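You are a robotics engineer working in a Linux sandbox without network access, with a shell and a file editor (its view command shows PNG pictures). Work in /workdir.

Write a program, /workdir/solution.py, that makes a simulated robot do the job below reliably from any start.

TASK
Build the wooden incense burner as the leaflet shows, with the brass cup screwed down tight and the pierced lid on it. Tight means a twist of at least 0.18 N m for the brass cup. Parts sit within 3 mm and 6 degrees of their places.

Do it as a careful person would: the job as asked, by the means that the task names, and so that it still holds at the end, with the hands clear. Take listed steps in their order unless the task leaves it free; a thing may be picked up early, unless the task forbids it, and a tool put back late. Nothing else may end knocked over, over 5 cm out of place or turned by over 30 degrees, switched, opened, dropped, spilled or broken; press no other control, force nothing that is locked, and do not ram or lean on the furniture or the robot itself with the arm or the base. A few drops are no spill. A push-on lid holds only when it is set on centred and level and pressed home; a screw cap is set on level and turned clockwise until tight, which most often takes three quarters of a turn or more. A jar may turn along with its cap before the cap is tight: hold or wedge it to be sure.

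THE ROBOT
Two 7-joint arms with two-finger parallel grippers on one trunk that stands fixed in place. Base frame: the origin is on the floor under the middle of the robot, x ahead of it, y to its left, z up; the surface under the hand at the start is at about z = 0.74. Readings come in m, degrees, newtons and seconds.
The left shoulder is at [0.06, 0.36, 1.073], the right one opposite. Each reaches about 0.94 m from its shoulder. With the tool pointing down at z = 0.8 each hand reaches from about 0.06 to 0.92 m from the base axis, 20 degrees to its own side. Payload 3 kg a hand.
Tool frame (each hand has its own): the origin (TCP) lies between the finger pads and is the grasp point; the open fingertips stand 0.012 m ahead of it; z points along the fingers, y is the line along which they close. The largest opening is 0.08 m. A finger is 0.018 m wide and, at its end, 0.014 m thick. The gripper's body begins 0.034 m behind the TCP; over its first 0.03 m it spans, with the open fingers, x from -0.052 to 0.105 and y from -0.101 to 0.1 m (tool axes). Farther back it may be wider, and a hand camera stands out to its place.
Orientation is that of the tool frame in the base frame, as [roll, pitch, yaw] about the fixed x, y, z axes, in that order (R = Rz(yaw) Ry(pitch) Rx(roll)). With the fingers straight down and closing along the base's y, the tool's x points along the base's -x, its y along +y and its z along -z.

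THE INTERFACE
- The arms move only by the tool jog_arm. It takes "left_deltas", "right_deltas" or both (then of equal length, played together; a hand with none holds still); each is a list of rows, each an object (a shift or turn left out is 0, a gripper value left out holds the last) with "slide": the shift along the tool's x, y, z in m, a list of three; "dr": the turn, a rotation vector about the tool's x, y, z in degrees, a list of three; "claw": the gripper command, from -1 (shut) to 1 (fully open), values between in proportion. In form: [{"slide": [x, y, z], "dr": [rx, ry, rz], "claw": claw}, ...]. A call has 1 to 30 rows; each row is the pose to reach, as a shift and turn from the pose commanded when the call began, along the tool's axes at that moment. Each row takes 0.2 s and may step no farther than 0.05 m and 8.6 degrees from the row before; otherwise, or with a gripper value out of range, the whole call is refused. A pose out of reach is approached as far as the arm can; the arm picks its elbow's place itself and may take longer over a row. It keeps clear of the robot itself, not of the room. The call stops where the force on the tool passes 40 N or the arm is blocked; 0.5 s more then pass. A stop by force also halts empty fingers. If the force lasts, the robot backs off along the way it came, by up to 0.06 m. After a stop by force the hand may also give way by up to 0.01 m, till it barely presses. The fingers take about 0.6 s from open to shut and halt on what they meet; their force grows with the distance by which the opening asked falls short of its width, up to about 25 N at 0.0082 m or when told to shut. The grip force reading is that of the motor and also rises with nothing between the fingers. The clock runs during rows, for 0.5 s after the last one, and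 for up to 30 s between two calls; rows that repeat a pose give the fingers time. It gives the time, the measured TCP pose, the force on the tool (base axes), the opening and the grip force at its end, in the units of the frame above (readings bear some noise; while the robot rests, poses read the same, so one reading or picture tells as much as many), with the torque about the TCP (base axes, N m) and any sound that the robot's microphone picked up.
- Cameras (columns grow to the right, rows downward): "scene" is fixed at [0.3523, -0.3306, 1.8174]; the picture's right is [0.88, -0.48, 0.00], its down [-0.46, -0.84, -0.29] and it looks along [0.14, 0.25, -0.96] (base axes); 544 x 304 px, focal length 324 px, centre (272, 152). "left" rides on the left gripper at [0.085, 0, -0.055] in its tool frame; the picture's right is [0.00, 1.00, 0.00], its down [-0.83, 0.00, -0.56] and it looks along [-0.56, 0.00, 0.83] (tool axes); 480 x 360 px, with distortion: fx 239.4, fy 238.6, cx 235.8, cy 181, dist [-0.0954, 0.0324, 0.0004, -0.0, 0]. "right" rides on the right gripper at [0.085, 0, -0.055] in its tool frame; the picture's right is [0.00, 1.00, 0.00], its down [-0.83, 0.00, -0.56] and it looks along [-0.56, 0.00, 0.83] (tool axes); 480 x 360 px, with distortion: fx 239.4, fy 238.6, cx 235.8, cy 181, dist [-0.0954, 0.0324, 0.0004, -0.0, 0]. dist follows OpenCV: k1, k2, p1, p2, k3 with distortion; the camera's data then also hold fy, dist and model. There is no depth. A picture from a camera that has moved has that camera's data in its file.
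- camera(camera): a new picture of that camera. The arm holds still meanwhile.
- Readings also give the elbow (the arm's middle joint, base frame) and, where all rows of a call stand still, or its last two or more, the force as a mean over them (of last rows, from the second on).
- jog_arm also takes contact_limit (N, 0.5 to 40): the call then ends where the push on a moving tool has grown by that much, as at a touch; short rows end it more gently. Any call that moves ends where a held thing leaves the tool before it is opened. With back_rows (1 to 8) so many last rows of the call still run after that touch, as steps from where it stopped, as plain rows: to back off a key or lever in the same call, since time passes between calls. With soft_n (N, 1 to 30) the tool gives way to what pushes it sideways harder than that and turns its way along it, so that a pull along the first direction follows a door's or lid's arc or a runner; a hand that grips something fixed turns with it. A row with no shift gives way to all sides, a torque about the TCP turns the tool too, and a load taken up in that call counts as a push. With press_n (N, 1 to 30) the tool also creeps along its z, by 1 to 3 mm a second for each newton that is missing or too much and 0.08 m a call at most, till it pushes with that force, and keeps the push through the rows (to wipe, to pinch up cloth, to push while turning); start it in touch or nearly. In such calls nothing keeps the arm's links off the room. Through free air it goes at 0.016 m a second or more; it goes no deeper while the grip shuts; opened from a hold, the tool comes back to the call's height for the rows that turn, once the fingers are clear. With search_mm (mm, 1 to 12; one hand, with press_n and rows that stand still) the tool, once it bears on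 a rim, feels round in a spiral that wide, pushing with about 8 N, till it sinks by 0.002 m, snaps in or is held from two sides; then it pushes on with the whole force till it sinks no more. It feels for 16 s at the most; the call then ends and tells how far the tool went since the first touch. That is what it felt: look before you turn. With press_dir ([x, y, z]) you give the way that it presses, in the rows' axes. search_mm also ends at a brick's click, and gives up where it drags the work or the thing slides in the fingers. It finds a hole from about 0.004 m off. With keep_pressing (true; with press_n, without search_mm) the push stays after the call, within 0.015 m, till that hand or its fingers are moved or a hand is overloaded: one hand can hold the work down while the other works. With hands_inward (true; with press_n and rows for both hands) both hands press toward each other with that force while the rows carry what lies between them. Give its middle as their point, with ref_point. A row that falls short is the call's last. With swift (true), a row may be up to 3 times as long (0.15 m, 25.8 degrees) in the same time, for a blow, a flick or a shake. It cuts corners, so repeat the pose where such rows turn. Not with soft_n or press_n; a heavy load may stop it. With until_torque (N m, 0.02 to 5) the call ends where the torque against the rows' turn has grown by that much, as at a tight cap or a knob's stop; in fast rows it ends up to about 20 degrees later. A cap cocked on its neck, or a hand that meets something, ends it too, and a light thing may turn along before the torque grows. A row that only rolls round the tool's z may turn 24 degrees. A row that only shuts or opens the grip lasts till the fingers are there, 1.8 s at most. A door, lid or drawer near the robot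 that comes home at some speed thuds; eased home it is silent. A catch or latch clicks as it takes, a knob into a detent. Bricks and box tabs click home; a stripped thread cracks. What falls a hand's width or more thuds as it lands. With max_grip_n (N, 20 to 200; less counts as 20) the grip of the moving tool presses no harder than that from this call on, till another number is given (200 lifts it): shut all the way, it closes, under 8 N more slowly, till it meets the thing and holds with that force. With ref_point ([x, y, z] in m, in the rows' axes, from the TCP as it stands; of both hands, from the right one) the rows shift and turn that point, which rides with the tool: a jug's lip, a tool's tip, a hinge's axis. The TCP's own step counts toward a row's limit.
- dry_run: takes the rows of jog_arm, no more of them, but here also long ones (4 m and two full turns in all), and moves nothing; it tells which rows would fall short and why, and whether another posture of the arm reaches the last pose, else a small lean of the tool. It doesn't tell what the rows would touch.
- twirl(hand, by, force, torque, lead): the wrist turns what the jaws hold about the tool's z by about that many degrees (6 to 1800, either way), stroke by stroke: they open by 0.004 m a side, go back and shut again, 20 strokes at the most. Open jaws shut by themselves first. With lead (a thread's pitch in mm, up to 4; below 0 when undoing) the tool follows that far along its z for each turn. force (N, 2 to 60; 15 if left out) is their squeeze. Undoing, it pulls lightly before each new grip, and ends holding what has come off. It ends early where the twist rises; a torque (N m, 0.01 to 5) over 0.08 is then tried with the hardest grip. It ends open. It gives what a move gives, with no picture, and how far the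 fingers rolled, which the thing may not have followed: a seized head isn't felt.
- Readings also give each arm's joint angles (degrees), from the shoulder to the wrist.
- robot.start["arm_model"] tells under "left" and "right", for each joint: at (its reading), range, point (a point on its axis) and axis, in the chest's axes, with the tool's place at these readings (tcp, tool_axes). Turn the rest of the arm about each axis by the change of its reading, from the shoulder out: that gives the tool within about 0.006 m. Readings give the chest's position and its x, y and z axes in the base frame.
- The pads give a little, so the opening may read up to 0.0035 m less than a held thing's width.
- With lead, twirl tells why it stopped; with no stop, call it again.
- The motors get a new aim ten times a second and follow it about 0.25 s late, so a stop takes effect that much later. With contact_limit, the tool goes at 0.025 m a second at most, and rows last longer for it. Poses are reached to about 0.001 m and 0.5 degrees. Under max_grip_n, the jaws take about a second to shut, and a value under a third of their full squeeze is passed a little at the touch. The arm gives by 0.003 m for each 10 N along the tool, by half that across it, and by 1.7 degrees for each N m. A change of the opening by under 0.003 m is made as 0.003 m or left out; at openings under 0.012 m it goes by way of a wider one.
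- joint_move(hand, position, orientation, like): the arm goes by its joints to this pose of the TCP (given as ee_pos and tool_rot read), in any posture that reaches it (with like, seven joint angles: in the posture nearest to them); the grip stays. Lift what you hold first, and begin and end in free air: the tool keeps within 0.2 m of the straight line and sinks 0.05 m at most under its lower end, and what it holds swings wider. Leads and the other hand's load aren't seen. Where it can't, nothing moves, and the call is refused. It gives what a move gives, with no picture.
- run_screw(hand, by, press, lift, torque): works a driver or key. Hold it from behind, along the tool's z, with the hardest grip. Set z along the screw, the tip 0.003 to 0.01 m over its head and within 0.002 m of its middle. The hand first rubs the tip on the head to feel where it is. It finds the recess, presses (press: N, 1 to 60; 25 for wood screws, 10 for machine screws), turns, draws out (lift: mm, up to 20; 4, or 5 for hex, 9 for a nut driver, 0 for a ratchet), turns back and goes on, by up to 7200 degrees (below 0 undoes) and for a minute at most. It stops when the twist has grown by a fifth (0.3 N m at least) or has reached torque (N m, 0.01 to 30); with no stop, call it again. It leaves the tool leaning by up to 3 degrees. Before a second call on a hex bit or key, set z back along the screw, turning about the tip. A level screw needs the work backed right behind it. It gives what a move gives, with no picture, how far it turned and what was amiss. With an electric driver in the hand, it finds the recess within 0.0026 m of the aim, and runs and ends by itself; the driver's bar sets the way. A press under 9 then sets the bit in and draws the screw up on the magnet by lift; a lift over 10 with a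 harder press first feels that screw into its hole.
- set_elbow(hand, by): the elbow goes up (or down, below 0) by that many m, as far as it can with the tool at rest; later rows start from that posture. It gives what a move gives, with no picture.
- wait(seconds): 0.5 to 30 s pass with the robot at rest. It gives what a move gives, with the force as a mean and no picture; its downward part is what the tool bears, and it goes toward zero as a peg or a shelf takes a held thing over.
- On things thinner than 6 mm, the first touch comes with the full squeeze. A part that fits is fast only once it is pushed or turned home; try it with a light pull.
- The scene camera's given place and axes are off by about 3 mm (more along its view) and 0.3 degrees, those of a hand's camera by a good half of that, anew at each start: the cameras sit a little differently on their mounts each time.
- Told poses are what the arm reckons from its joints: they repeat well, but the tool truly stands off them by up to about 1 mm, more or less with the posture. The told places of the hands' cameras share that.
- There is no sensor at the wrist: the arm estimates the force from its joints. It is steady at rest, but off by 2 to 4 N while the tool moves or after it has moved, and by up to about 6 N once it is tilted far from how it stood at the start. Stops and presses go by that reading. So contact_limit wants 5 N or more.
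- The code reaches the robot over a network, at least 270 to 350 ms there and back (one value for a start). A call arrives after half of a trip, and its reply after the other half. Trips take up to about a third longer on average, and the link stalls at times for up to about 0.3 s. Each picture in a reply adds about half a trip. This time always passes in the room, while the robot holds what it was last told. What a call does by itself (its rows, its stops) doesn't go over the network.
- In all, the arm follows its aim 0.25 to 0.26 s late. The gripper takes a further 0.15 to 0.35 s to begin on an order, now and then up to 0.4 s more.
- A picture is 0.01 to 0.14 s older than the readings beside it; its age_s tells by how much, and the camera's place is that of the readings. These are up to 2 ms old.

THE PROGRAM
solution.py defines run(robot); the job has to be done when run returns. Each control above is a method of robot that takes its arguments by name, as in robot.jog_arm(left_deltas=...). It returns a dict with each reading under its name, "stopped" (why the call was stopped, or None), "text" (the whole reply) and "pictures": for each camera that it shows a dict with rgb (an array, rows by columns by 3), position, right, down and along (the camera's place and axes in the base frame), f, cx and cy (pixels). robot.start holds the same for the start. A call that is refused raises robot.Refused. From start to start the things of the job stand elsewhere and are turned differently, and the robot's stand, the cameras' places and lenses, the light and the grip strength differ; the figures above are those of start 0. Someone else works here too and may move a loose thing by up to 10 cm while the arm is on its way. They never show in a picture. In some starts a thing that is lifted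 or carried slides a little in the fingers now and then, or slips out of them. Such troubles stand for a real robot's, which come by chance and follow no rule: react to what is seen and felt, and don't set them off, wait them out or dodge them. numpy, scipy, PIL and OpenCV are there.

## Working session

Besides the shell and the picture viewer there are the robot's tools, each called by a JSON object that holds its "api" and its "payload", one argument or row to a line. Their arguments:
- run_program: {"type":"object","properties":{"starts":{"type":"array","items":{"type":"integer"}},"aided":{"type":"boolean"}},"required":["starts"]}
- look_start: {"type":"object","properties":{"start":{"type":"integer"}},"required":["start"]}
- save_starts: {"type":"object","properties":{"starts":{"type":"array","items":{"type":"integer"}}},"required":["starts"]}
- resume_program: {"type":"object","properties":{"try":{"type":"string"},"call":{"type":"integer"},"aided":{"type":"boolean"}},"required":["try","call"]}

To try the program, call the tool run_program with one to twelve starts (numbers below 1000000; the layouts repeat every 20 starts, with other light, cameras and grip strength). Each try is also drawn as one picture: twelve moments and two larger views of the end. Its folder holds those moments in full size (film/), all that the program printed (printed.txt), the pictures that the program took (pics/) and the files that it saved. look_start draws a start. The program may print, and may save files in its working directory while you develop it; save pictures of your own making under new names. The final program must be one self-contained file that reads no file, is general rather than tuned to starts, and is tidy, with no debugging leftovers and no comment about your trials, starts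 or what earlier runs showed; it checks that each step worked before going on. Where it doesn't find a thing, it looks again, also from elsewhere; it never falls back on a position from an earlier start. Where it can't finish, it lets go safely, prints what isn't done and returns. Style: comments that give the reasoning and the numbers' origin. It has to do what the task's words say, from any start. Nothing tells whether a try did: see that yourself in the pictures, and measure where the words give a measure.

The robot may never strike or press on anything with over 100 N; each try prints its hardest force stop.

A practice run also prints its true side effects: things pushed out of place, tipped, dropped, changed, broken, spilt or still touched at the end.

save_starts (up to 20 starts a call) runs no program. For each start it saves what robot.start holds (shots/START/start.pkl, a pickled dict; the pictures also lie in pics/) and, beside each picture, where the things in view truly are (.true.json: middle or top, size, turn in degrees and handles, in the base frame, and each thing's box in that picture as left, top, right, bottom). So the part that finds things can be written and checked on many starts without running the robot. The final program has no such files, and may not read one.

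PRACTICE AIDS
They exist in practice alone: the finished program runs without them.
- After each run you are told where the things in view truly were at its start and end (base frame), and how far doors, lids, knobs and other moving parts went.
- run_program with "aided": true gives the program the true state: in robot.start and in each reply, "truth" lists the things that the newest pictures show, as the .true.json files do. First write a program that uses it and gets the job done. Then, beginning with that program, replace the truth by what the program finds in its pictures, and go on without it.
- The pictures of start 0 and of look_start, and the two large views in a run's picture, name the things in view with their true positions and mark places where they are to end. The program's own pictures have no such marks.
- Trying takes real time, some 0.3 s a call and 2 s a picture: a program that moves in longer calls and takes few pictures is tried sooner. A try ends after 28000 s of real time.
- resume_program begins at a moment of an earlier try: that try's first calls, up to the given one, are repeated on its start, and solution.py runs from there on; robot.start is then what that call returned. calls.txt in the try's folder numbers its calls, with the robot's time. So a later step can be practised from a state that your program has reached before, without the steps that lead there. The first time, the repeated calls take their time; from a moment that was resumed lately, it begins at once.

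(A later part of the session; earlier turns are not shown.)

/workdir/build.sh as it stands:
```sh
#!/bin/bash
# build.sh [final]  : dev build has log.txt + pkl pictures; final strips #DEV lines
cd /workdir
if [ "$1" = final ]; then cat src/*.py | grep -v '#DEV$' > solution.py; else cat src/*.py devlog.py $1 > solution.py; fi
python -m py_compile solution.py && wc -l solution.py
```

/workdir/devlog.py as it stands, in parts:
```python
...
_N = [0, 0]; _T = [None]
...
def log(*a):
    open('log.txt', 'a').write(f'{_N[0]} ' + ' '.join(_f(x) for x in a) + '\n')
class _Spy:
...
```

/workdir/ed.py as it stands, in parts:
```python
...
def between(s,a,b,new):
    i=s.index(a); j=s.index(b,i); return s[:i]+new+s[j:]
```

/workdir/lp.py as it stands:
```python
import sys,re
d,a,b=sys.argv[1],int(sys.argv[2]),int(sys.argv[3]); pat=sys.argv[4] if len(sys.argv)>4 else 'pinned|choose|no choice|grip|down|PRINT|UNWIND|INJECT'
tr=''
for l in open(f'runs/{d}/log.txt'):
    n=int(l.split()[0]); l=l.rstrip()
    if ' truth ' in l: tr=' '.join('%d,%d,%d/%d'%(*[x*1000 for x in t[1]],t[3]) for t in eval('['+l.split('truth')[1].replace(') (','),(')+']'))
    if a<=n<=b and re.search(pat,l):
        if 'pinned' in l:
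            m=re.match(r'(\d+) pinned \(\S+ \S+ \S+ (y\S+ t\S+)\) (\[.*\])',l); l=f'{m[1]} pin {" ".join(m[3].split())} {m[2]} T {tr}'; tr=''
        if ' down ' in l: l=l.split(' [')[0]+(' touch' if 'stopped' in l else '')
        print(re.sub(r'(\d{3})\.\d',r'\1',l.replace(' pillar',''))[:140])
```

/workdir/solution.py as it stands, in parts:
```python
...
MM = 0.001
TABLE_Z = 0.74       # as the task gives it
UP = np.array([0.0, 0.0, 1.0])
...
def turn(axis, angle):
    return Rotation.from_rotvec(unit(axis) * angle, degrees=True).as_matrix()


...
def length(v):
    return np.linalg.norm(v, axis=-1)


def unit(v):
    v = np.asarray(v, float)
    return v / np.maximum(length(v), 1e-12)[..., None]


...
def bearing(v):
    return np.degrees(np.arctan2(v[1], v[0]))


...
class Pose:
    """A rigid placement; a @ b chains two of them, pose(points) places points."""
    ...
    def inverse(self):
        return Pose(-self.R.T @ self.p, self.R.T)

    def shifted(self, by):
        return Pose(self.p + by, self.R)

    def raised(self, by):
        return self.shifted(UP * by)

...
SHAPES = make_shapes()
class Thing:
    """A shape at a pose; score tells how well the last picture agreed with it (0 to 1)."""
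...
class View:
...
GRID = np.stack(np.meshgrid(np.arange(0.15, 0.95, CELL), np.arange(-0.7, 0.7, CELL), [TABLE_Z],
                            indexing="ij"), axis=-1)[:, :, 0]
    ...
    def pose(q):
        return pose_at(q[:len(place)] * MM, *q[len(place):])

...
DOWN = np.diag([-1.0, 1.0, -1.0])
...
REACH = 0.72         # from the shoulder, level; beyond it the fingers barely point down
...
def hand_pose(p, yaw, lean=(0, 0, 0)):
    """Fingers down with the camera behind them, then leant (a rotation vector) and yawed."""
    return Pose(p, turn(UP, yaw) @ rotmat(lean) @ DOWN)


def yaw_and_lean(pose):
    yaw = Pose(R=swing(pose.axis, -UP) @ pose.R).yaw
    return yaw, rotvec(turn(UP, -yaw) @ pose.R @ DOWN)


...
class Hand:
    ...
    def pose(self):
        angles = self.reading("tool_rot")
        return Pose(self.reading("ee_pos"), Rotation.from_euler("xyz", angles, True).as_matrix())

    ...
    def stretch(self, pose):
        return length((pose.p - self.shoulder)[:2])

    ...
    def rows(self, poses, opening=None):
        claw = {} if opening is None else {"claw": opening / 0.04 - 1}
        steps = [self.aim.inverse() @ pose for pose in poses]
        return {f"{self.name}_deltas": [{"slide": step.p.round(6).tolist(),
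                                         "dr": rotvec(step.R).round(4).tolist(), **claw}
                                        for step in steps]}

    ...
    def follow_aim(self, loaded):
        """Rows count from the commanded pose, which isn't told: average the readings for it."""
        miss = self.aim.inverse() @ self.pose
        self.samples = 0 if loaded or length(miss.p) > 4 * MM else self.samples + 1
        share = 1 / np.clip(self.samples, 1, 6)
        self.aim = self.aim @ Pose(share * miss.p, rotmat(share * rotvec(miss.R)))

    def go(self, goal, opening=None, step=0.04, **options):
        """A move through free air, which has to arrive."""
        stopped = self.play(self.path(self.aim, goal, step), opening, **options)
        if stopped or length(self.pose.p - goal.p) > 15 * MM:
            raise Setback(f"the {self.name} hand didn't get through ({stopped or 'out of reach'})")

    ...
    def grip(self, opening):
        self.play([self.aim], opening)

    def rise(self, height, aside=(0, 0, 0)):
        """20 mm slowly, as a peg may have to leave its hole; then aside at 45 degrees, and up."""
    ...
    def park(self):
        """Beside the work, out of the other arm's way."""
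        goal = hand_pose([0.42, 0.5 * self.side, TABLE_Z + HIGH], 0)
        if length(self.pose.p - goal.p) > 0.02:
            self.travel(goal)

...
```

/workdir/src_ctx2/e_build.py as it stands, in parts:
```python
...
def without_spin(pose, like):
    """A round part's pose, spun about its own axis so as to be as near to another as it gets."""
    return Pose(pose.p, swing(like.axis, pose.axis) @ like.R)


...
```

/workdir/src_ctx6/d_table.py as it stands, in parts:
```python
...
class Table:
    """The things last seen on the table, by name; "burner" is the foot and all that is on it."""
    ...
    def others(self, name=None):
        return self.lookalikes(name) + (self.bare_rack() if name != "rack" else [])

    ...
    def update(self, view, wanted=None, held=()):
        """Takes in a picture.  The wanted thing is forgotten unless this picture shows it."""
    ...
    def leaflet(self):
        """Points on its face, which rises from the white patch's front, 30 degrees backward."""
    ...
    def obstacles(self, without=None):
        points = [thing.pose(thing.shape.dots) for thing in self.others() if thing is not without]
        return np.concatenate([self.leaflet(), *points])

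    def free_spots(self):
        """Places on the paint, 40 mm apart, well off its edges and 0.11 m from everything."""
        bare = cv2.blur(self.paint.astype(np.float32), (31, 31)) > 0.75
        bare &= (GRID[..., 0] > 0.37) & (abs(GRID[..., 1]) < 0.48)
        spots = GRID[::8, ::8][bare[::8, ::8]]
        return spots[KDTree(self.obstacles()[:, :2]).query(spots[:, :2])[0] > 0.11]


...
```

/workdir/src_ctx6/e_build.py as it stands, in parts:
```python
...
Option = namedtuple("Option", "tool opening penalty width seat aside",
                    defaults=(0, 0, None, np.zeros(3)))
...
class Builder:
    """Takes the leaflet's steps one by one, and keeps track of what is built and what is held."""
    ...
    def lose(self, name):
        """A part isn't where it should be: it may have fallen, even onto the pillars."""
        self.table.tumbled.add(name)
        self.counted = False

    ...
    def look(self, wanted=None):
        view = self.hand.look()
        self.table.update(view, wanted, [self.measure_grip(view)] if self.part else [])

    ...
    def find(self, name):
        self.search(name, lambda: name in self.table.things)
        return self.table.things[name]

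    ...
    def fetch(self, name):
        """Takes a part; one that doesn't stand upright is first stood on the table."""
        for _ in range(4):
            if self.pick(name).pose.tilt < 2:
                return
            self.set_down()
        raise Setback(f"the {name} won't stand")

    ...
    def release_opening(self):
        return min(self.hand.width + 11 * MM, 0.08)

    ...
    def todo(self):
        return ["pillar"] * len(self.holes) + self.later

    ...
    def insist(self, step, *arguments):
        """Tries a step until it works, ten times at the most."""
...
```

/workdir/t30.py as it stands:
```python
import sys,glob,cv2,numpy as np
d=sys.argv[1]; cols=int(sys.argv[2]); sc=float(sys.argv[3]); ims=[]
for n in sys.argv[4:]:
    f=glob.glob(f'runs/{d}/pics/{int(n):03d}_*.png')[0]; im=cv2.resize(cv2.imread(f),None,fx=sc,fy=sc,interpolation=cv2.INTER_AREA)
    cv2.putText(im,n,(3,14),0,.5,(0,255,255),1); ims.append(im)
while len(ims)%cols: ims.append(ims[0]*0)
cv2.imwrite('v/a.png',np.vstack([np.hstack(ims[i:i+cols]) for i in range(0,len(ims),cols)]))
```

View /workdir/v/a.png

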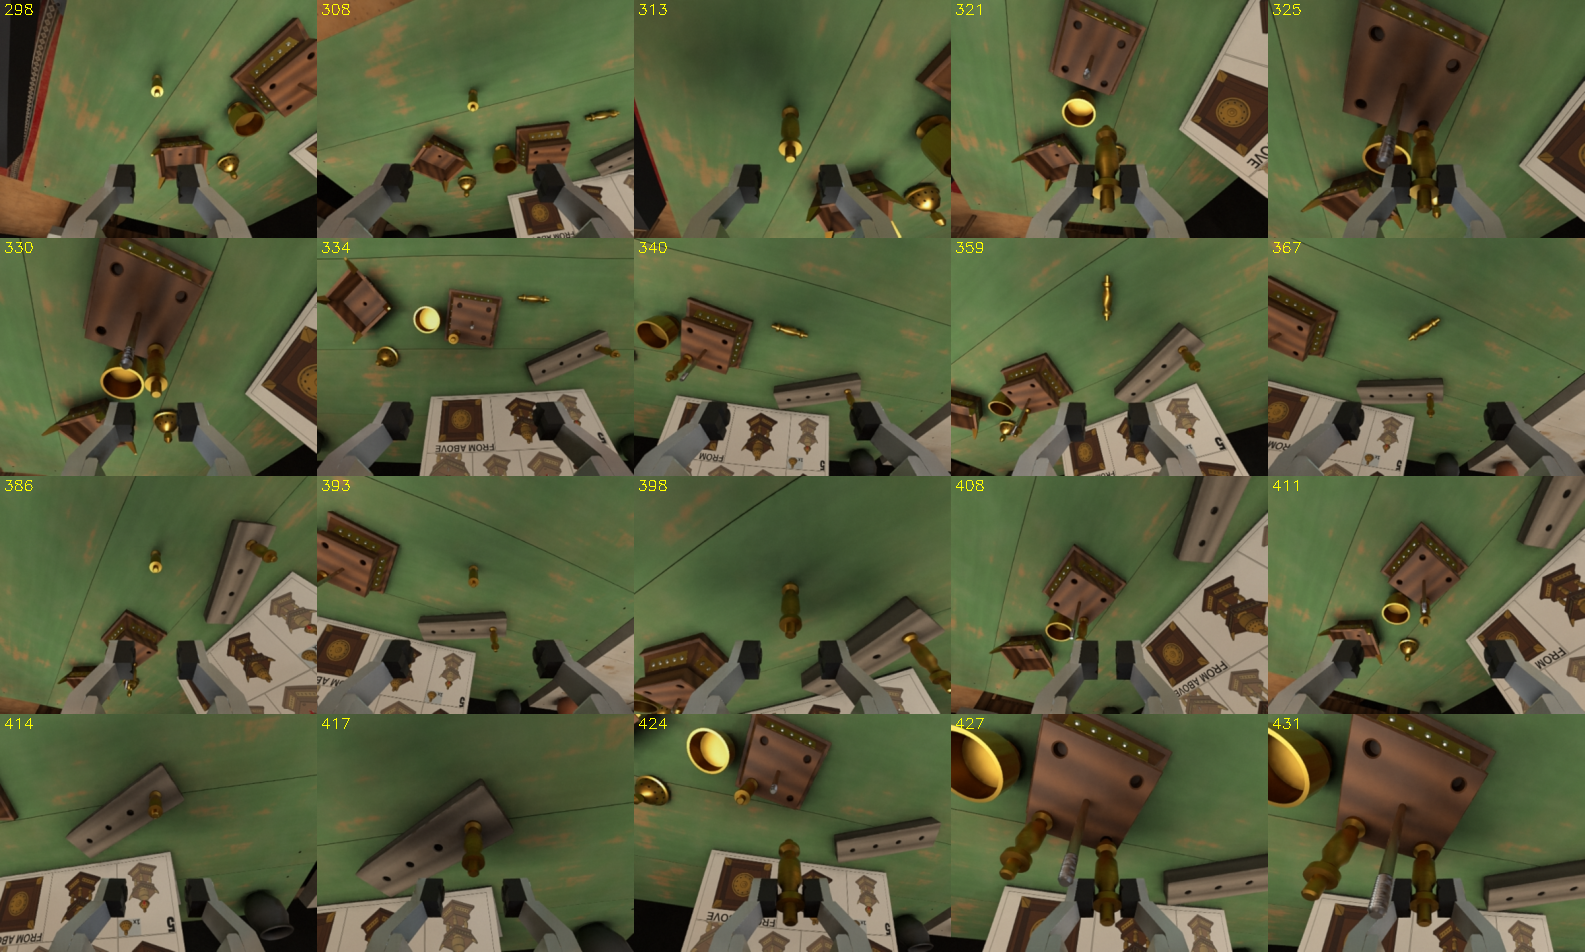

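```bash
cd /workdir && cat > t31.py <<'E'
from solution import *
T=Table(); T.paint[:]=True; T.white=(abs(GRID[...,1]+.039)<.18)&(GRID[...,0]>.75)
T.paint&=~T.white
P=lambda x,y,a:Pose([x,y,TABLE_Z],turn(UP,a))
T.things={'burner':Thing(SHAPES['foot'],P(.626,-.01,71)),'crown':Thing(SHAPES['crown'],P(.352,-.086,108)),'lid':Thing(SHAPES['lid'],P(.504,-.255,0)),'cup':Thing(SHAPES['cup'],P(.285,-.298,0)),'rack':Thing(SHAPES['rack'],P(.428,.232,-93))}
s=T.free_spots(); L=length(s[:,:2]-[.06,.36]); R=length(s[:,:2]-[.06,-.36]); ok=lambda d:(d>.36)&(d<.72)
print(len(s),ok(L).sum(),ok(R).sum(),(ok(L)&ok(R)).sum())
E
python t31.py
cat > xd.py <<'E'

def run(robot):
    spy = _Spy(robot); b = Builder(spy); b.insist(b.survey)
    rng = np.random.default_rng(int(robot.start['pictures']['left']['rgb'].sum()))
    def truth():
        out = {}
        for cam in ('scene', 'left', 'right'):
            for t in spy.camera(camera=cam)['truth']: out[(t['name'].split()[-1], *t['centre'])] = t['tilt']
        return out
    before = truth()
    def drop():
        nonlocal before
        b.table.sought = {'burner', 'rack', *b.todo()}
        if not b.part: b.fetch('pillar')
        hand = b.hand; foot = b.find('burner').pose
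        b.grip = without_spin(b.grip, Pose(R=DOWN)); hold = b.grip.inverse()
        h = rng.choice([.076, .156]); step = rng.choice([.01, .03]); d = rng.uniform(.04, .15)
        pts = np.concatenate([t.pose(t.shape.dots) for t in b.table.others('burner')] + [b.table.leaflet()]); pts = pts[pts[:, 2] > TABLE_Z + .065]
        low = b.table.obstacles(b.table.things['burner'])
        dirs = [turn(UP, a) @ unit((hand.shoulder - foot.p) * [1, 1, 0]) for a in rng.uniform(-50, 50, 6)]
        u = max(dirs, key=lambda u: min(.08, KDTree(low[:, :2]).query((foot.p + np.outer([.1, .15, .2], u))[:, :2])[0].min()))
        lean = yaw_and_lean(hold)[1]
        def at(r, z):
            t = hand_pose(foot.p + u * r + UP * z, bearing(-u), lean); return t.shifted(t.p - t(b.grip.p))
        r0 = d + 4 * step
        hand.go(at(r0, .17)); hand.go(at(r0, h))
        rs = [max(r0 - k * step, .04) for k in range(1, 8)]
        poses = [at(r, h) for r in rs] + [at(rs[-1], h)] * 3; rows = hand.rows(poses)
        for r in list(rows.values())[0][3:]: r['claw'] = (hand.width + .008) / .04 - 1
        hand.reply = spy.jog_arm(**rows); hand.aim = poses[-1]; hand.follow_aim(True)
        b.lose('pillar'); b.part = None
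        hand.rise(.3); hand.grip(.08); now = truth(); b.look(); hand.park(); now.update(truth())
        land = at(d, 0)(b.grip.p)
        new = [(k, t) for k, t in now.items() if k[0] == 'pillar' and abs(k[3] - .791) > .002]
        f0, f1 = ([np.array(k[1:3]) for k in T if k[0] == 'foot'] for T in (before, now))
        open('drops.txt', 'a').write(repr((float(h), float(step), round(float(d), 3), [round(float(length(np.array(k[1:3]) - land[:2])), 3) for k, t in new], [k[3] for k, t in new], round(float(length(f0[0] - f1[0])), 3) if f0 and f1 else None, _N[0])) + '\n')
        before = now
    for _ in range(10):
        if not b.insist(drop): break
def print(*a): log('PRINT', *a)
E
python - <<'E'
from ed import *
s=open('src/d_table.py').read()
s=between(s,'    def free_spots(self):','\n\ndef grounded','''    def free_spots(self):
        """Places on the paint, 40 mm apart and well off its edges, and the room round each."""
        bare = cv2.blur(self.paint.astype(np.float32), (31, 31)) > 0.75
        bare &= (GRID[..., 0] > 0.37) & (abs(GRID[..., 1]) < 0.48)
        spots = GRID[::8, ::8][bare[::8, ::8]]
        return zip(spots, KDTree(self.obstacles()[:, :2]).query(spots[:, :2])[0])
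''')
open('src/d_table.py','w').write(s)
s=open('src/e_build.py').read()
s=between(s,'    def ways_to_set_down(self, lean):','    def choose_set_down','''    def resting_places(self):
        """The two dozen best spots for the held part, each with how unwelcome it is."""
        def within_reach(hand, spot):
            return REACH / 2 < hand.stretch(Pose(spot)) < REACH

        burner = self.table.last_seen["burner"].pose
        builders = [hand for hand in self.hands if hand.stretch(burner) < REACH]
        radius = length(SHAPES[self.part].corners[:, :2]).max()
        places = []
        for spot, gap in self.table.free_spots():
            if gap > radius + 25 * MM and within_reach(self.hand, spot):
                cramped = max(0.11 - gap, 0) / MM        # the hand needs 0.11 m to grip at any yaw
                handy = any(within_reach(hand, spot) for hand in builders)
                way = length((spot - self.hand.pose.p)[:2])
                places.append((spot, cramped + 20 * way + 60 * (not handy)))
        return sorted(places, key=lambda place: place[1])[:24]

    def ways_to_set_down(self, lean):
        """Poses of the hand, at that lean, in which the held part just touches a free spot."""
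        corners = self.grip(SHAPES[self.part].corners)
        for spot, penalty in self.resting_places():
            outward = unit((spot - self.hand.shoulder) * [1, 1, 0])
            for yaw in range(0, 360, 30):
                tool = hand_pose(spot, yaw, lean)
                # Leaning outward, away from the shoulder, is what the wrist does best.
                yield Option(tool.raised(TABLE_Z - tool(corners)[:, 2].min()),
                             self.release_opening(), penalty - 10 * tool.axis @ outward)

''')
open('src/e_build.py','w').write(s)
E
./build.sh xd.py
```

```text
112 40 29 0
1893 solution.py
```

```bash
cd /workdir && sed -i 's/place\[1\])\[:24\]/place[1])[:60:2]/; s/The two dozen best spots for the held part, each with how unwelcome it is./A spread of good spots for the held part, each with how unwelcome it is./' src/e_build.py && ./build.sh xd.py
```

```text
1893 solution.py
```

{"api": "run_program", "payload": {
  "starts": [12,13,1,4,7,8,11,14,16,19],
  "aided": true
}}

```text
start 12: the program ran to its end; ended at 1225 s after 629 calls; force stops 0; side effects: burner pillar was dropped, not set down; burner pillar was dropped, not set down; burner pillar was dropped, not set down; burner pillar was dropped, not set down; picture: runs/057_start12/film.png
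truly, at the start (base frame, m): burner foot middle [0.531, 0.079, 0.806], turned 76.0 degrees; brass pillar middle [0.629, 0.347, 0.791], turned -64.0 degrees; brass pillar middle [0.649, 0.305, 0.791], turned -64.0 degrees; brass pillar middle [0.669, 0.264, 0.791], turned -64.0 degrees; brass pillar middle [0.69, 0.223, 0.791], turned -64.0 degrees; burner crown middle [0.53, -0.191, 0.77], turned 127.0 degrees; pierced lid middle [0.659, -0.163, 0.766], turned 169.0 degrees; brass cup middle [0.565, -0.043, 0.766], turned -89.0 degrees; pillar rack middle [0.659, 0.285, 0.753], turned -64.0 degrees
truly, at the end (base frame, m): burner foot middle [0.537, 0.076, 0.806], turned 76.0 degrees; brass pillar middle [0.304, 0.1, 0.749], turned -102.0 degrees; brass pillar middle [0.259, 0.576, 0.749], turned -76.0 degrees; brass pillar middle [0.34, 0.03, 0.749], turned 55.0 degrees; brass pillar middle [0.432, 0.197, 0.749], turned 120.0 degrees; burner crown middle [0.53, -0.191, 0.77], turned 127.0 degrees; pierced lid middle [0.659, -0.163, 0.766], turned 169.0 degrees; brass cup middle [0.565, -0.043, 0.766], turned -89.0 degrees; pillar rack middle [0.659, 0.285, 0.753], turned -64.0 degrees

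start 13: the program ran to its end; ended at 2334 s after 1149 calls; force stops 0; side effects: burner pillar on the floor; burner pillar was dropped, not set down; burner pillar was dropped, not set down; burner pillar was dropped, not set down; picture: runs/057_start13/film.png
truly, at the start (base frame, m): burner foot middle [0.626, -0.01, 0.806], turned 71.0 degrees; brass pillar middle [0.431, 0.301, 0.791], turned -93.0 degrees; brass pillar middle [0.429, 0.255, 0.791], turned -93.0 degrees; brass pillar middle [0.427, 0.209, 0.791], turned -93.0 degrees; brass pillar middle [0.424, 0.163, 0.791], turned -93.0 degrees; burner crown middle [0.352, -0.086, 0.77], turned 108.0 degrees; pierced lid middle [0.504, -0.255, 0.766], turned -55.0 degrees; brass cup middle [0.285, -0.298, 0.766], turned -46.0 degrees; pillar rack middle [0.428, 0.232, 0.753], turned -93.0 degrees; leaflet middle [0.824, -0.039, 0.873], turned -91.0 degrees
truly, at the end (base frame, m): burner foot middle [0.597, 0.073, 0.806], turned 70.0 degrees; brass pillar middle [0.38, 0.199, 0.762], turned -97.0 degrees; brass pillar middle [0.383, 0.283, 0.762], turned 171.0 degrees; brass pillar middle [0.615, 0.25, 0.749], turned -97.0 degrees; burner crown middle [0.325, -0.091, 0.77], turned 86.0 degrees; pierced lid middle [0.504, -0.255, 0.766], turned -55.0 degrees; brass cup middle [0.285, -0.298, 0.766], turned -46.0 degrees; pillar rack middle [0.425, 0.242, 0.753], turned -93.0 degrees

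start 1: the program ran to its end; ended at 1207 s after 623 calls; force stops 0; side effects: burner pillar was dropped, not set down; burner pillar was dropped, not set down; picture: runs/057_start1/film.png
truly, at the start (base frame, m): burner foot middle [0.652, 0.058, 0.806], turned 19.0 degrees; brass pillar middle [0.536, 0.351, 0.791], turned -80.0 degrees; brass pillar middle [0.544, 0.306, 0.791], turned -80.0 degrees; brass pillar middle [0.552, 0.261, 0.791], turned -80.0 degrees; brass pillar middle [0.56, 0.215, 0.791], turned -80.0 degrees; burner crown middle [0.593, -0.21, 0.77], turned -70.0 degrees; pierced lid middle [0.636, -0.336, 0.766], turned -69.0 degrees; brass cup middle [0.637, -0.423, 0.766], turned -58.0 degrees; pillar rack middle [0.548, 0.283, 0.753], turned -80.0 degrees
truly, at the end (base frame, m): burner foot middle [0.659, 0.06, 0.806], turned 19.0 degrees; brass pillar middle [0.463, 0.042, 0.748], turned 99.0 degrees; brass pillar middle [0.514, 0.035, 0.775], turned -145.0 degrees; brass pillar middle [0.449, 0.022, 0.748], turned -96.0 degrees; brass pillar middle [0.237, -0.047, 0.749], turned 15.0 degrees; burner crown middle [0.593, -0.21, 0.77], turned -70.0 degrees; pierced lid middle [0.636, -0.336, 0.766], turned -69.0 degrees; brass cup middle [0.637, -0.423, 0.766], turned -58.0 degrees; pillar rack middle [0.548, 0.283, 0.753], turned -80.0 degrees

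start 4: the program ran to its end; ended at 1302 s after 646 calls; force stops 1, the hardest at 40 N; side effects: pillar rack is still touched; picture: runs/057_start4/film.png
truly, at the start (base frame, m): burner foot middle [0.627, 0.072, 0.806], turned 21.0 degrees; brass pillar middle [0.532, 0.339, 0.791], turned -82.0 degrees; brass pillar middle [0.538, 0.294, 0.791], turned -82.0 degrees; brass pillar middle [0.545, 0.248, 0.791], turned -82.0 degrees; brass pillar middle [0.552, 0.203, 0.791], turned -82.0 degrees; burner crown middle [0.649, -0.152, 0.77], turned 97.0 degrees; pierced lid middle [0.402, -0.091, 0.766], turned 109.0 degrees; brass cup middle [0.654, -0.32, 0.766], turned -40.0 degrees; pillar rack middle [0.542, 0.271, 0.753], turned -82.0 degrees; leaflet middle [0.899, 0.028, 0.873], turned -87.0 degrees
truly, at the end (base frame, m): burner foot middle [0.63, 0.072, 0.806], turned 21.0 degrees; brass pillar middle [0.61, 0.106, 0.831], turned -64.0 degrees; brass pillar middle [0.591, 0.071, 0.831], turned 70.0 degrees; brass pillar middle [0.556, 0.163, 0.749], turned -82.0 degrees; burner crown middle [0.649, -0.152, 0.77], turned 97.0 degrees; pierced lid middle [0.402, -0.091, 0.766], turned 109.0 degrees; brass cup middle [0.654, -0.32, 0.766], turned -40.0 degrees; pillar rack middle [0.542, 0.273, 0.753], turned -82.0 degrees; leaflet middle [0.899, 0.028, 0.873], turned -87.0 degrees

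start 7: the program ran to its end; ended at 1499 s after 741 calls; force stops 0; side effects: burner pillar on the floor; burner pillar was dropped, not set down; burner pillar was dropped, not set down; burner pillar was dropped, not set down; picture: runs/057_start7/film.png
truly, at the start (base frame, m): burner foot middle [0.531, 0.045, 0.806], turned 3.0 degrees; brass pillar middle [0.685, 0.344, 0.791], turned -98.0 degrees; brass pillar middle [0.679, 0.299, 0.791], turned -98.0 degrees; brass pillar middle [0.673, 0.253, 0.791], turned -98.0 degrees; brass pillar middle [0.667, 0.208, 0.791], turned -98.0 degrees; burner crown middle [0.573, -0.17, 0.77], turned 145.0 degrees; pierced lid middle [0.792, -0.332, 0.766], turned 12.0 degrees; brass cup middle [0.708, -0.193, 0.766], turned 121.0 degrees; pillar rack middle [0.676, 0.276, 0.753], turned -98.0 degrees; leaflet middle [0.899, -0.041, 0.873], turned -91.0 degrees
truly, at the end (base frame, m): burner foot middle [0.57, -0.016, 0.806], turned 3.0 degrees; brass pillar middle [0.685, 0.344, 0.791], turned -98.0 degrees; burner crown middle [0.573, -0.17, 0.77], turned 145.0 degrees; pierced lid middle [0.792, -0.332, 0.766], turned 12.0 degrees; brass cup middle [0.708, -0.193, 0.766], turned 121.0 degrees; pillar rack middle [0.676, 0.276, 0.753], turned -98.0 degrees

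start 8: the program ran to its end; ended at 1428 s after 680 calls; force stops 0; side effects: none; picture: runs/057_start8/film.png
truly, at the start (base frame, m): burner foot middle [0.675, -0.105, 0.806], turned 79.0 degrees; brass pillar middle [0.649, 0.149, 0.791], turned -125.0 degrees; brass pillar middle [0.623, 0.112, 0.791], turned -125.0 degrees; brass pillar middle [0.596, 0.074, 0.791], turned -125.0 degrees; brass pillar middle [0.57, 0.036, 0.791], turned -125.0 degrees; burner crown middle [0.434, -0.174, 0.77], turned 124.0 degrees; pierced lid middle [0.557, -0.491, 0.766], turned -58.0 degrees; brass cup middle [0.706, -0.266, 0.766], turned -131.0 degrees; pillar rack middle [0.609, 0.093, 0.753], turned -125.0 degrees
truly, at the end (base frame, m): burner foot middle [0.679, -0.101, 0.806], turned 78.0 degrees; brass pillar middle [0.536, -0.336, 0.756], turned -109.0 degrees; brass pillar middle [0.53, -0.299, 0.764], turned -90.0 degrees; brass pillar middle [0.52, -0.297, 0.748], turned 100.0 degrees; brass pillar middle [0.537, -0.317, 0.748], turned 124.0 degrees; burner crown middle [0.434, -0.174, 0.77], turned 124.0 degrees; pierced lid middle [0.557, -0.491, 0.766], turned -58.0 degrees; brass cup middle [0.706, -0.266, 0.766], turned -133.0 degrees; leaflet middle [0.874, -0.064, 0.873], turned -85.0 degrees; pillar rack middle [0.609, 0.093, 0.753], turned -125.0 degrees

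start 11: the program ran to its end; ended at 1183 s after 580 calls; force stops 0; side effects: burner pillar on the floor; burner pillar was dropped, not set down; burner pillar was dropped, not set down; burner pillar was dropped, not set down; picture: runs/057_start11/film.png
truly, at the start (base frame, m): burner foot middle [0.64, 0.052, 0.806], turned -43.0 degrees; brass pillar middle [0.714, 0.331, 0.791], turned -86.0 degrees; brass pillar middle [0.718, 0.285, 0.791], turned -86.0 degrees; brass pillar middle [0.722, 0.239, 0.791], turned -86.0 degrees; brass pillar middle [0.725, 0.193, 0.791], turned -86.0 degrees; burner crown middle [0.574, -0.131, 0.77], turned -102.0 degrees; pierced lid middle [0.799, -0.399, 0.766], turned -174.0 degrees; brass cup middle [0.648, -0.272, 0.766], turned -17.0 degrees
truly, at the end (base frame, m): burner foot middle [0.646, 0.048, 0.806], turned -42.0 degrees; brass pillar middle [0.651, 0.244, 0.749], turned -67.0 degrees; brass pillar middle [0.566, -0.024, 0.749], turned -2.0 degrees; brass pillar middle [0.44, 0.195, 0.749], turned 144.0 degrees; burner crown middle [0.574, -0.131, 0.77], turned -102.0 degrees; pierced lid middle [0.799, -0.399, 0.766], turned -174.0 degrees; brass cup middle [0.648, -0.272, 0.766], turned -17.0 degrees

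start 14: the program ran to its end; ended at 1562 s after 761 calls; force stops 0; side effects: burner pillar was dropped, not set down; picture: runs/057_start14/film.png
truly, at the start (base frame, m): burner foot middle [0.618, 0.013, 0.806], turned -13.0 degrees; brass pillar middle [0.633, 0.323, 0.791], turned -103.0 degrees; brass pillar middle [0.622, 0.279, 0.791], turned -103.0 degrees; brass pillar middle [0.611, 0.234, 0.791], turned -103.0 degrees; brass pillar middle [0.601, 0.189, 0.791], turned -103.0 degrees; burner crown middle [0.63, -0.197, 0.77], turned -117.0 degrees; pierced lid middle [0.622, -0.329, 0.766], turned 6.0 degrees; brass cup middle [0.61, -0.415, 0.766], turned 11.0 degrees; pillar rack middle [0.617, 0.256, 0.753], turned -103.0 degrees; leaflet middle [0.902, -0.094, 0.873], turned -96.0 degrees; clay pot middle [0.94, -0.52, 0.786], turned -90.0 degrees
truly, at the end (base frame, m): burner foot middle [0.626, 0.011, 0.806], turned -15.0 degrees; brass pillar middle [0.426, 0.055, 0.749], turned -8.0 degrees; brass pillar middle [0.372, 0.056, 0.775], turned -55.0 degrees; brass pillar middle [0.388, 0.067, 0.748], turned -2.0 degrees; brass pillar middle [0.405, 0.069, 0.748], turned -2.0 degrees; burner crown middle [0.63, -0.197, 0.77], turned -117.0 degrees; pierced lid middle [0.622, -0.329, 0.766], turned 6.0 degrees; brass cup middle [0.61, -0.415, 0.766], turned 11.0 degrees; pillar rack middle [0.617, 0.256, 0.753], turned -103.0 degrees

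start 16: the program ran to its end; ended at 609 s after 348 calls; force stops 0; side effects: burner pillar on the floor; burner pillar was dropped, not set down; burner pillar was dropped, not set down; burner pillar was dropped, not set down; picture: runs/057_start16/film.png
truly, at the start (base frame, m): burner foot middle [0.505, 0.09, 0.806], turned -174.0 degrees; brass pillar middle [0.576, 0.354, 0.791], turned -72.0 degrees; brass pillar middle [0.591, 0.311, 0.791], turned -72.0 degrees; brass pillar middle [0.605, 0.267, 0.791], turned -72.0 degrees; brass pillar middle [0.619, 0.223, 0.791], turned -72.0 degrees; burner crown middle [0.39, -0.187, 0.77], turned 70.0 degrees; pierced lid middle [0.543, -0.247, 0.766], turned -97.0 degrees; brass cup middle [0.675, -0.245, 0.766], turned -13.0 degrees; pillar rack middle [0.598, 0.289, 0.753], turned -72.0 degrees; leaflet middle [0.84, 0.084, 0.873], turned -88.0 degrees
truly, at the end (base frame, m): burner foot middle [0.506, 0.086, 0.806], turned -175.0 degrees; brass pillar middle [0.576, 0.354, 0.791], turned -72.0 degrees; brass pillar middle [0.492, 0.284, 0.749], turned -161.0 degrees; brass pillar middle [0.537, 0.268, 0.749], turned -105.0 degrees; burner crown middle [0.39, -0.187, 0.77], turned 70.0 degrees; pierced lid middle [0.543, -0.247, 0.766], turned -97.0 degrees; brass cup middle [0.675, -0.245, 0.766], turned -13.0 degrees; pillar rack middle [0.598, 0.289, 0.753], turned -72.0 degrees; leaflet middle [0.84, 0.084, 0.873], turned -88.0 degrees

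start 19: the program ran to its end; ended at 614 s after 275 calls; force stops 0; side effects: none; picture: runs/057_start19/film.png
truly, at the start (base frame, m): burner foot middle [0.616, -0.179, 0.806], turned -78.0 degrees; brass pillar middle [0.54, 0.184, 0.791], turned -68.0 degrees; brass pillar middle [0.558, 0.142, 0.791], turned -68.0 degrees; brass pillar middle [0.575, 0.099, 0.791], turned -68.0 degrees; brass pillar middle [0.592, 0.057, 0.791], turned -68.0 degrees; burner crown middle [0.434, -0.223, 0.77], turned 46.0 degrees; pierced lid middle [0.728, -0.38, 0.766], turned 21.0 degrees; brass cup middle [0.605, -0.299, 0.766], turned 120.0 degrees; pillar rack middle [0.566, 0.121, 0.753], turned -68.0 degrees; leaflet middle [0.858, -0.105, 0.873], turned -86.0 degrees
truly, at the end (base frame, m): burner foot middle [0.617, -0.179, 0.806], turned -79.0 degrees; brass pillar middle [0.508, -0.256, 0.749], turned -66.0 degrees; brass pillar middle [0.513, -0.152, 0.749], turned -91.0 degrees; brass pillar middle [0.527, -0.191, 0.749], turned 140.0 degrees; brass pillar middle [0.466, -0.17, 0.748], turned 74.0 degrees; burner crown middle [0.434, -0.223, 0.77], turned 46.0 degrees; pierced lid middle [0.728, -0.38, 0.766], turned 21.0 degrees; brass cup middle [0.605, -0.299, 0.766], turned 120.0 degrees
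```

```bash
cd /workdir; for d in runs/057_start*; do echo $d; cat $d/drops.txt | tr -d ' ' | tr '\n' ' '; echo; grep PRINT $d/log.txt | cut -d' ' -f4- | sort | uniq -c | sed 's/  */ /g' | tr '\n' ';'; echo; done
```

```text
runs/057_start1
(0.076,0.01,0.142,[0.044],[0.749],0.0,32) (0.076,0.03,0.149,[0.057],[0.749],0.001,111) (0.076,0.01,0.106,[0.331],[0.749],0.0,196) (0.076,0.03,0.142,[0.297,0.291],[0.749,0.749],0.002,219) (0.156,0.03,0.136,[0.062,0.289,0.302],[0.749,0.749,0.749],0.001,242) (0.156,0.03,0.122,[0.051,0.078,0.287,0.32],[0.749,0.749,0.749,0.749],0.0,265) (0.156,0.03,0.146,[0.059,0.242,0.329,0.287],[0.749,0.749,0.749,0.749],0.002,358) (0.156,0.01,0.049,[0.148,0.318,0.105,0.386],[0.749,0.749,0.749,0.749],0.0,439) (0.076,0.03,0.097,[0.098,0.294,0.038,0.339],[0.749,0.749,0.749,0.749],0.001,494) (0.076,0.01,0.149,[0.052,0.001,0.067,0.289],[0.748,0.775,0.748,0.749],0.0,623) 
 1 the left hand didn't get through (out of reach).; 2 the pillar isn't where it was.;
runs/057_start11
(0.076,0.01,0.049,[0.1],[0.749],0.001,32) (0.156,0.01,0.057,[0.366],[0.009],0.001,128) (0.076,0.03,0.053,[0.048],[0.749],0.001,159) (0.156,0.03,0.04,[0.23],[0.749],0.0,238) (0.156,0.03,0.122,[0.32,0.141],[0.009,0.749],0.003,294) (0.156,0.01,0.061,[0.061,0.218],[0.749,0.749],0.001,325) (0.156,0.01,0.124,[0.052,0.128,0.134],[0.749,0.749,0.749],0.001,356) (0.156,0.03,0.102,[0.067,0.142,0.155],[0.748,0.749,0.749],0.0,446) 
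 8 neither hand has a free way to the pillar.; 3 the part slipped out of the fingers.; 2 the pillar isn't where it seemed to be.; 1 the pillar isn't where it was.;
runs/057_start12
(0.076,0.01,0.04,[0.002],[0.831],0.0,40) (0.156,0.01,0.122,[0.029,0.114],[0.749,0.831],0.001,63) (0.156,0.03,0.095,[0.048,0.151],[0.749,0.749],0.0,91) (0.156,0.03,0.064,[0.024,0.21],[0.752,0.749],0.0,145) (0.156,0.03,0.076,[0.021,0.193],[0.751,0.749],0.001,242) (0.156,0.01,0.137,[0.122,0.203],[0.749,0.749],0.001,322) (0.156,0.03,0.128,[0.512,0.268,0.074],[0.749,0.749,0.749],0.002,351) (0.156,0.01,0.078,[0.071,0.139,0.539],[0.749,0.749,0.749],0.0,467) (0.156,0.01,0.072,[0.164,0.553,0.084,0.102],[0.749,0.749,0.748,0.749],0.0,551) (0.076,0.03,0.144,[0.473,0.112,0.079,0.099],[0.749,0.749,0.749,0.749],0.002,629) 
 4 the part slipped out of the fingers.; 2 the pillar isn't where it was.;
runs/057_start13
(0.076,0.01,0.065,[0.042],[0.749],0.0,31) (0.156,0.01,0.139,[0.077],[0.748],0.088,301) (0.156,0.03,0.068,[0.358],[0.009],0.002,376) (0.156,0.01,0.062,[0.106],[0.749],0.0,399) (0.076,0.01,0.095,[0.047],[0.749],0.0,520) (0.156,0.01,0.08,[0.189],[0.748],0.0,782) (0.076,0.01,0.08,[0.155,0.259,0.208],[0.749,0.762,0.748],0.0,826) (0.076,0.01,0.135,[],[],None,954) (0.076,0.01,0.048,[0.188,0.266,0.084],[0.749,0.762,0.749],None,984) (0.156,0.03,0.112,[0.165,0.107,0.194],[0.762,0.749,0.762],0.001,1149) 
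 1 neither hand has a free way to the pillar.; 1 the left hand didn't get through (out of reach).; 15 the part slipped out of the fingers.; 2 the right hand didn't get through (out of reach).;
runs/057_start14
(0.156,0.03,0.117,[0.042],[0.749],0.003,32) (0.156,0.01,0.092,[0.055],[0.749],0.0,87) (0.076,0.01,0.078,[0.033],[0.749],0.0,184) (0.076,0.03,0.066,[0.069],[0.749],0.001,270) (0.076,0.01,0.123,[0.026],[0.749],0.001,379) (0.156,0.01,0.116,[0.065],[0.749],0.0,516) (0.076,0.03,0.064,[0.156,0.268],[0.749,0.749],0.001,568) (0.156,0.01,0.114,[0.108,0.045,0.143],[0.749,0.749,0.775],0.0,638) (0.076,0.03,0.091,[0.172,0.161,0.146],[0.775,0.748,0.748],0.001,738) (0.076,0.01,0.127,[0.1,0.152,0.135,0.118],[0.749,0.775,0.748,0.748],0.001,761) 
 1 the left hand didn't get through (out of reach).; 6 the part slipped out of the fingers.; 1 the pillar isn't where it seemed to be.;
runs/057_start16
(0.156,0.03,0.084,[0.219],[0.009],0.001,40) (0.156,0.01,0.071,[0.005],[0.775],0.0,63) (0.156,0.01,0.144,[0.116],[0.749],0.0,91) (0.156,0.03,0.133,[0.07],[0.749],0.004,145) (0.156,0.01,0.048,[0.198,0.195],[0.749,0.749],0.0,168) 
 10 the pillar isn't where it was.;
runs/057_start19
(0.156,0.01,0.075,[0.082],[0.749],0.001,29) (0.076,0.01,0.084,[0.056,0.077],[0.748,0.749],0.0,52) (0.076,0.01,0.059,[0.051,0.052,0.099],[0.749,0.749,0.748],0.0,90) (0.076,0.01,0.088,[0.053,0.105,0.065,0.121],[0.749,0.749,0.749,0.748],0.0,123) 
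 12 neither hand has a free way to the pillar.;
runs/057_start4
(0.156,0.03,0.117,[0.026],[0.749],0.002,32) (0.076,0.01,0.082,[0.073,0.135],[0.749,0.749],0.001,55) (0.076,0.03,0.068,[0.099,0.071],[0.749,0.749],0.0,133) (0.076,0.01,0.053,[0.068,0.092],[0.749,0.749],0.0,187) (0.156,0.01,0.046,[0.005,0.098],[0.831,0.749],0.0,265) (0.076,0.01,0.106,[0.071,0.059],[0.831,0.749],0.0,348) (0.156,0.01,0.044,[0.003,0.043,0.077],[0.831,0.831,0.749],0.0,488) 
 2 the left hand didn't get through (stopped in row 3 (left hand): the force on the tool changed by as much as was asked; the commanded pose now lies on the row's line, as far along as the tool got).; 1 the left hand didn't get through (stopped in row 3 (left hand): the force on the tool passed its limit at 40 N (the readings are from after the stop); the commanded pose is now the measured one).; 2 the left hand didn't get through (stopped in row 4 (left hand): the force on the tool changed by as much as was asked; the commanded pose now lies on the row's line, as far along as the tool got).; 4 the pillar isn't where it seemed to be.; 8 the pillar isn't where it was.;
runs/057_start7
(0.076,0.03,0.144,[0.041],[0.749],0.002,32) (0.156,0.01,0.101,[1.219],[0.009],0.065,111) (0.076,0.03,0.088,[0.04],[0.749],0.002,134) (0.156,0.03,0.127,[0.075],[0.749],0.002,221) (0.076,0.03,0.079,[0.108],[0.749],0.002,301) (0.156,0.03,0.139,[0.029,0.079],[0.749,0.749],0.001,332) (0.156,0.01,0.102,[0.034,0.076],[0.749,0.748],0.0,413) (0.156,0.03,0.049,[0.079,0.127],[0.749,0.748],0.0,466) (0.076,0.03,0.145,[0.047,0.046],[0.749,0.748],0.002,633) (0.076,0.01,0.095,[0.134,0.091],[0.749,0.748],0.001,741) 
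 1 the pillar isn't where it seemed to be.; 3 the right hand didn't get through (out of reach).; 3 the right hand didn't get through (stopped in row 5 (right hand): the force on the tool changed by as much as was asked; the commanded pose now lies on the row's line, as far along as the tool got).; 1 the right hand didn't get through (stopped in row 6 (right hand): the force on the tool changed by as much as was asked; the commanded pose now lies on the row's line, as far along as the tool got).;
runs/057_start8
(0.156,0.03,0.087,[0.011],[0.752],0.001,41) (0.076,0.01,0.117,[0.135,0.065],[0.748,0.749],0.001,100) (0.076,0.03,0.057,[0.082,0.239,0.255],[0.748,0.748,0.748],0.0,203) (0.156,0.03,0.144,[0.009,0.241,0.264],[0.749,0.748,0.748],0.002,273) (0.076,0.03,0.109,[0.057,0.147,0.152],[0.749,0.748,0.748],0.001,351) (0.156,0.01,0.045,[0.227,0.103,0.207,0.212],[0.756,0.749,0.748,0.748],0.002,414) 
 10 the pillar is nowhere to be seen.; 1 the pillar isn't where it seemed to be.; 1 the pillar isn't where it was.;
```

```bash
cd /workdir && cat runs/057_start*/drops.txt | python -c "
import sys,collections
print(collections.Counter(eval(l)[0] for l in sys.stdin))"
echo 16; python lp.py 057_start16 168 230 'pinned|choose|no choice|grip|close|PRINT' | head -16; echo 11; python lp.py 057_start11 446 500 | head -14; echo 19; python lp.py 057_start19 123 175 | head -14; echo 4; python lp.py 057_start4 488 646 'pinned|choose|no choice|grip|close|PRINT' | cut -c1-125 | head -50; echo 7; grep -n "didn't get" runs/057_start7/log.txt runs/057_start1/log.txt runs/057_start13/log.txt runs/057_start14/log.txt | cut -c10-110
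```

```text
Counter({0.156: 44, 0.076: 36})
16
174 pin [523 269 738] y-7.3 t83.4 T 492,284,749/90 537,268,749/90
176 choose left 39.2 49 (503 272 753 y-7.2 t0.0) 24
180 close (485 275 747 y-12.1 t83.4)s0.09
180 PRINT Setback: the isn't where it was.
190 pin [524 269 740] y-10.3 t78.6 T 492,284,749/90 537,268,749/90
193 choose left 49.9 45 (503 273 756 y-10.7 t25.0) 23
197 close (481 280 746 y-12.2 t78.6)s0.15
197 PRINT Setback: the isn't where it was.
207 pin [520 269 738] y-181 t84.7 T 492,284,749/90 537,268,749/90
210 choose left 48.4 56 (541 269 756 y-0.1 t25.0) 24
214 close (556 265 748 y-183 t90.0)s0.07
214 PRINT Setback: the isn't where it was.
224 pin [522 269 738. ] y-6.8 t81.1 T 492,284,749/90 537,268,749/90
228 choose left 53.9 84 (543 266 760 y27.9 t0.0) 24
11
452 pin [634 146 750] y74.6 t89.9 T 634,148,748/90 566,-24,749/90 440,195,749/90
453 choose left 41.4 -42 (640 167 753 y-105 t0.0) 5
460 grip 0.0155 (-56.1 0.2 4.6 y-180 t90.0)
461 PRINT Setback: the part slipped out of the fingers.
472 pin [616 201 750] y-175 t88.3 T 616,203,749/90 566,-24,749/90 440,195,749/90
474 choose left 40.3 66 (596 199 753 y4.5 t0.0) 34
481 grip 0.0158 (-55.7 -0.1 5.0 y-180 t89.9)
482 PRINT Setback: the part slipped out of the fingers.
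493 pin [566 -25.9 749] y87.8 t87.2 T 651,244,749/90 566,-24,749/90 440,195,749/90
493 no choice left 0
495 no choice right 0
495 PRINT Setback: neither hand has a free way to the.
19
129 pin [ 514 -151 748] y-181 t88.7 T 508,-256,749/90 513,-152,749/90 527,-191,749/90 466,-170,748/90
129 no choice right 0
131 no choice left 0
131 PRINT Setback: neither hand has a free way to the.
145 pin [ 465 -170 745] y-15.0 t84.8 T 508,-256,749/90 513,-152,749/90 527,-191,749/90 466,-170,748/90
147 no choice right 0
147 no choice left 0
147 PRINT Setback: neither hand has a free way to the.
161 pin [ 466 -170 745] y-14.8 t87.6 T 508,-256,749/90 513,-152,749/90 527,-191,749/90 466,-170,748/90
163 no choice right 0
163 no choice left 0
163 PRINT Setback: neither hand has a free way to the.
4
494 PRINT Setback: the isn't where it seemed to be.
502 PRINT Setback: the isn't where it seemed to be.
510 pin [557 162 748. ] y-173 t89.3 T 610,106,831/0 591,71,831/0 556,163,749/90
512 choose left 41.0 75 (536 160 753 y6.9 t0.0) 19
516 close (592 167 748 y-171 t90.0)s0.64
518 PRINT Setback: the left hand didn't get through (stopped in row 3 (left hand): the force on the tool passed its limit at 
528 pin [557 162 748] y-172 t89.0 T 610,106,831/0 591,71,831/0 556,163,749/90
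530 choose left 49.3 75 (536 159 756 y7.7 t25.0) 16
534 close (592 167 748 y-172 t90.0)s0.73
536 PRINT Setback: the left hand didn't get through (stopped in row 3 (left hand): the force on the tool changed by as much a
546 pin [557 162 748. ] y-172 t88.4 T 610,106,831/0 591,71,831/0 556,163,749/90
550 choose left 59.3 40 (536 159 753 y-27.3 t0.0) 18
554 close (592 166 748 y-172 t90.0)s0.39
554 PRINT Setback: the isn't where it was.
564 pin [557 162 747] y-173 t88.6 T 610,106,831/0 591,71,831/0 556,163,749/90
568 choose left 59.4 37 (577 165 753 y-28.2 t0.0) 19
572 close (591 167 748 y-172 t90.0)s0.30
572 PRINT Setback: the isn't where it was.
582 pin [557 162 747] y-172 t88.6 T 610,106,831/0 591,71,831/0 556,163,749/90
586 choose left 67.6 38 (578 165 756 y-28.0 t25.0) 18
590 close (591 164 748 y-174 t90.0)s0.01
590 PRINT Setback: the isn't where it was.
600 pin [557 162 747] y-172 t88.5 T 610,106,831/0 591,71,831/0 556,163,749/90
604 choose left 67.7 40 (536 160 756 y-27.5 t25.0) 18
608 close (592 165 748 y-173 t90.0)s0.21
608 PRINT Setback: the isn't where it was.
618 pin [557 162 747] y-172 t88.3 T 610,106,831/0 591,71,831/0 556,163,749/90
622 choose left 70.3 -16 (557 162 753 y-82.8 t0.0) 18
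626 close (591 166 748 y-172 t90.0)s0.00
626 PRINT Setback: the isn't where it was.
636 pin [557 162 748. ] y-172 t88.8 T 610,106,831/0 591,71,831/0 556,163,749/90
640 choose left 71.1 75 (536 160 753 y6.9 t0.0) 19
644 close (592 168 748 y-171 t90.0)s0.62
646 PRINT Setback: the left hand didn't get through (stopped in row 4 (left hand): the force on the tool changed by as much a
7
start7/log.txt:84:180 PRINT Setback: the right hand didn't get through (out of reach).
start7/log.txt:256:504 PRINT Setback: the right hand didn't get through (stopped in row 5 (right hand
start7/log.txt:269:522 PRINT Setback: the right hand didn't get through (stopped in row 5 (right hand
start7/log.txt:282:540 PRINT Setback: the right hand didn't get through (stopped in row 5 (right hand
start7/log.txt:313:591 PRINT Setback: the right hand didn't get through (out of reach).
start7/log.txt:337:647 PRINT Setback: the right hand didn't get through (stopped in row 6 (right hand
start7/log.txt:371:701 PRINT Setback: the right hand didn't get through (out of reach).
start1/log.txt:76:155 PRINT Setback: the left hand didn't get through (out of reach).
start13/log.txt:153:261 PRINT Setback: the left hand didn't get through (out of reach).
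start13/log.txt:412:722 PRINT Setback: the right hand didn't get through (out of reach).
start13/log.txt:493:863 PRINT Setback: the right hand didn't get through (out of reach).
start14/log.txt:119:228 PRINT Setback: the left hand didn't get through (out of reach).
```

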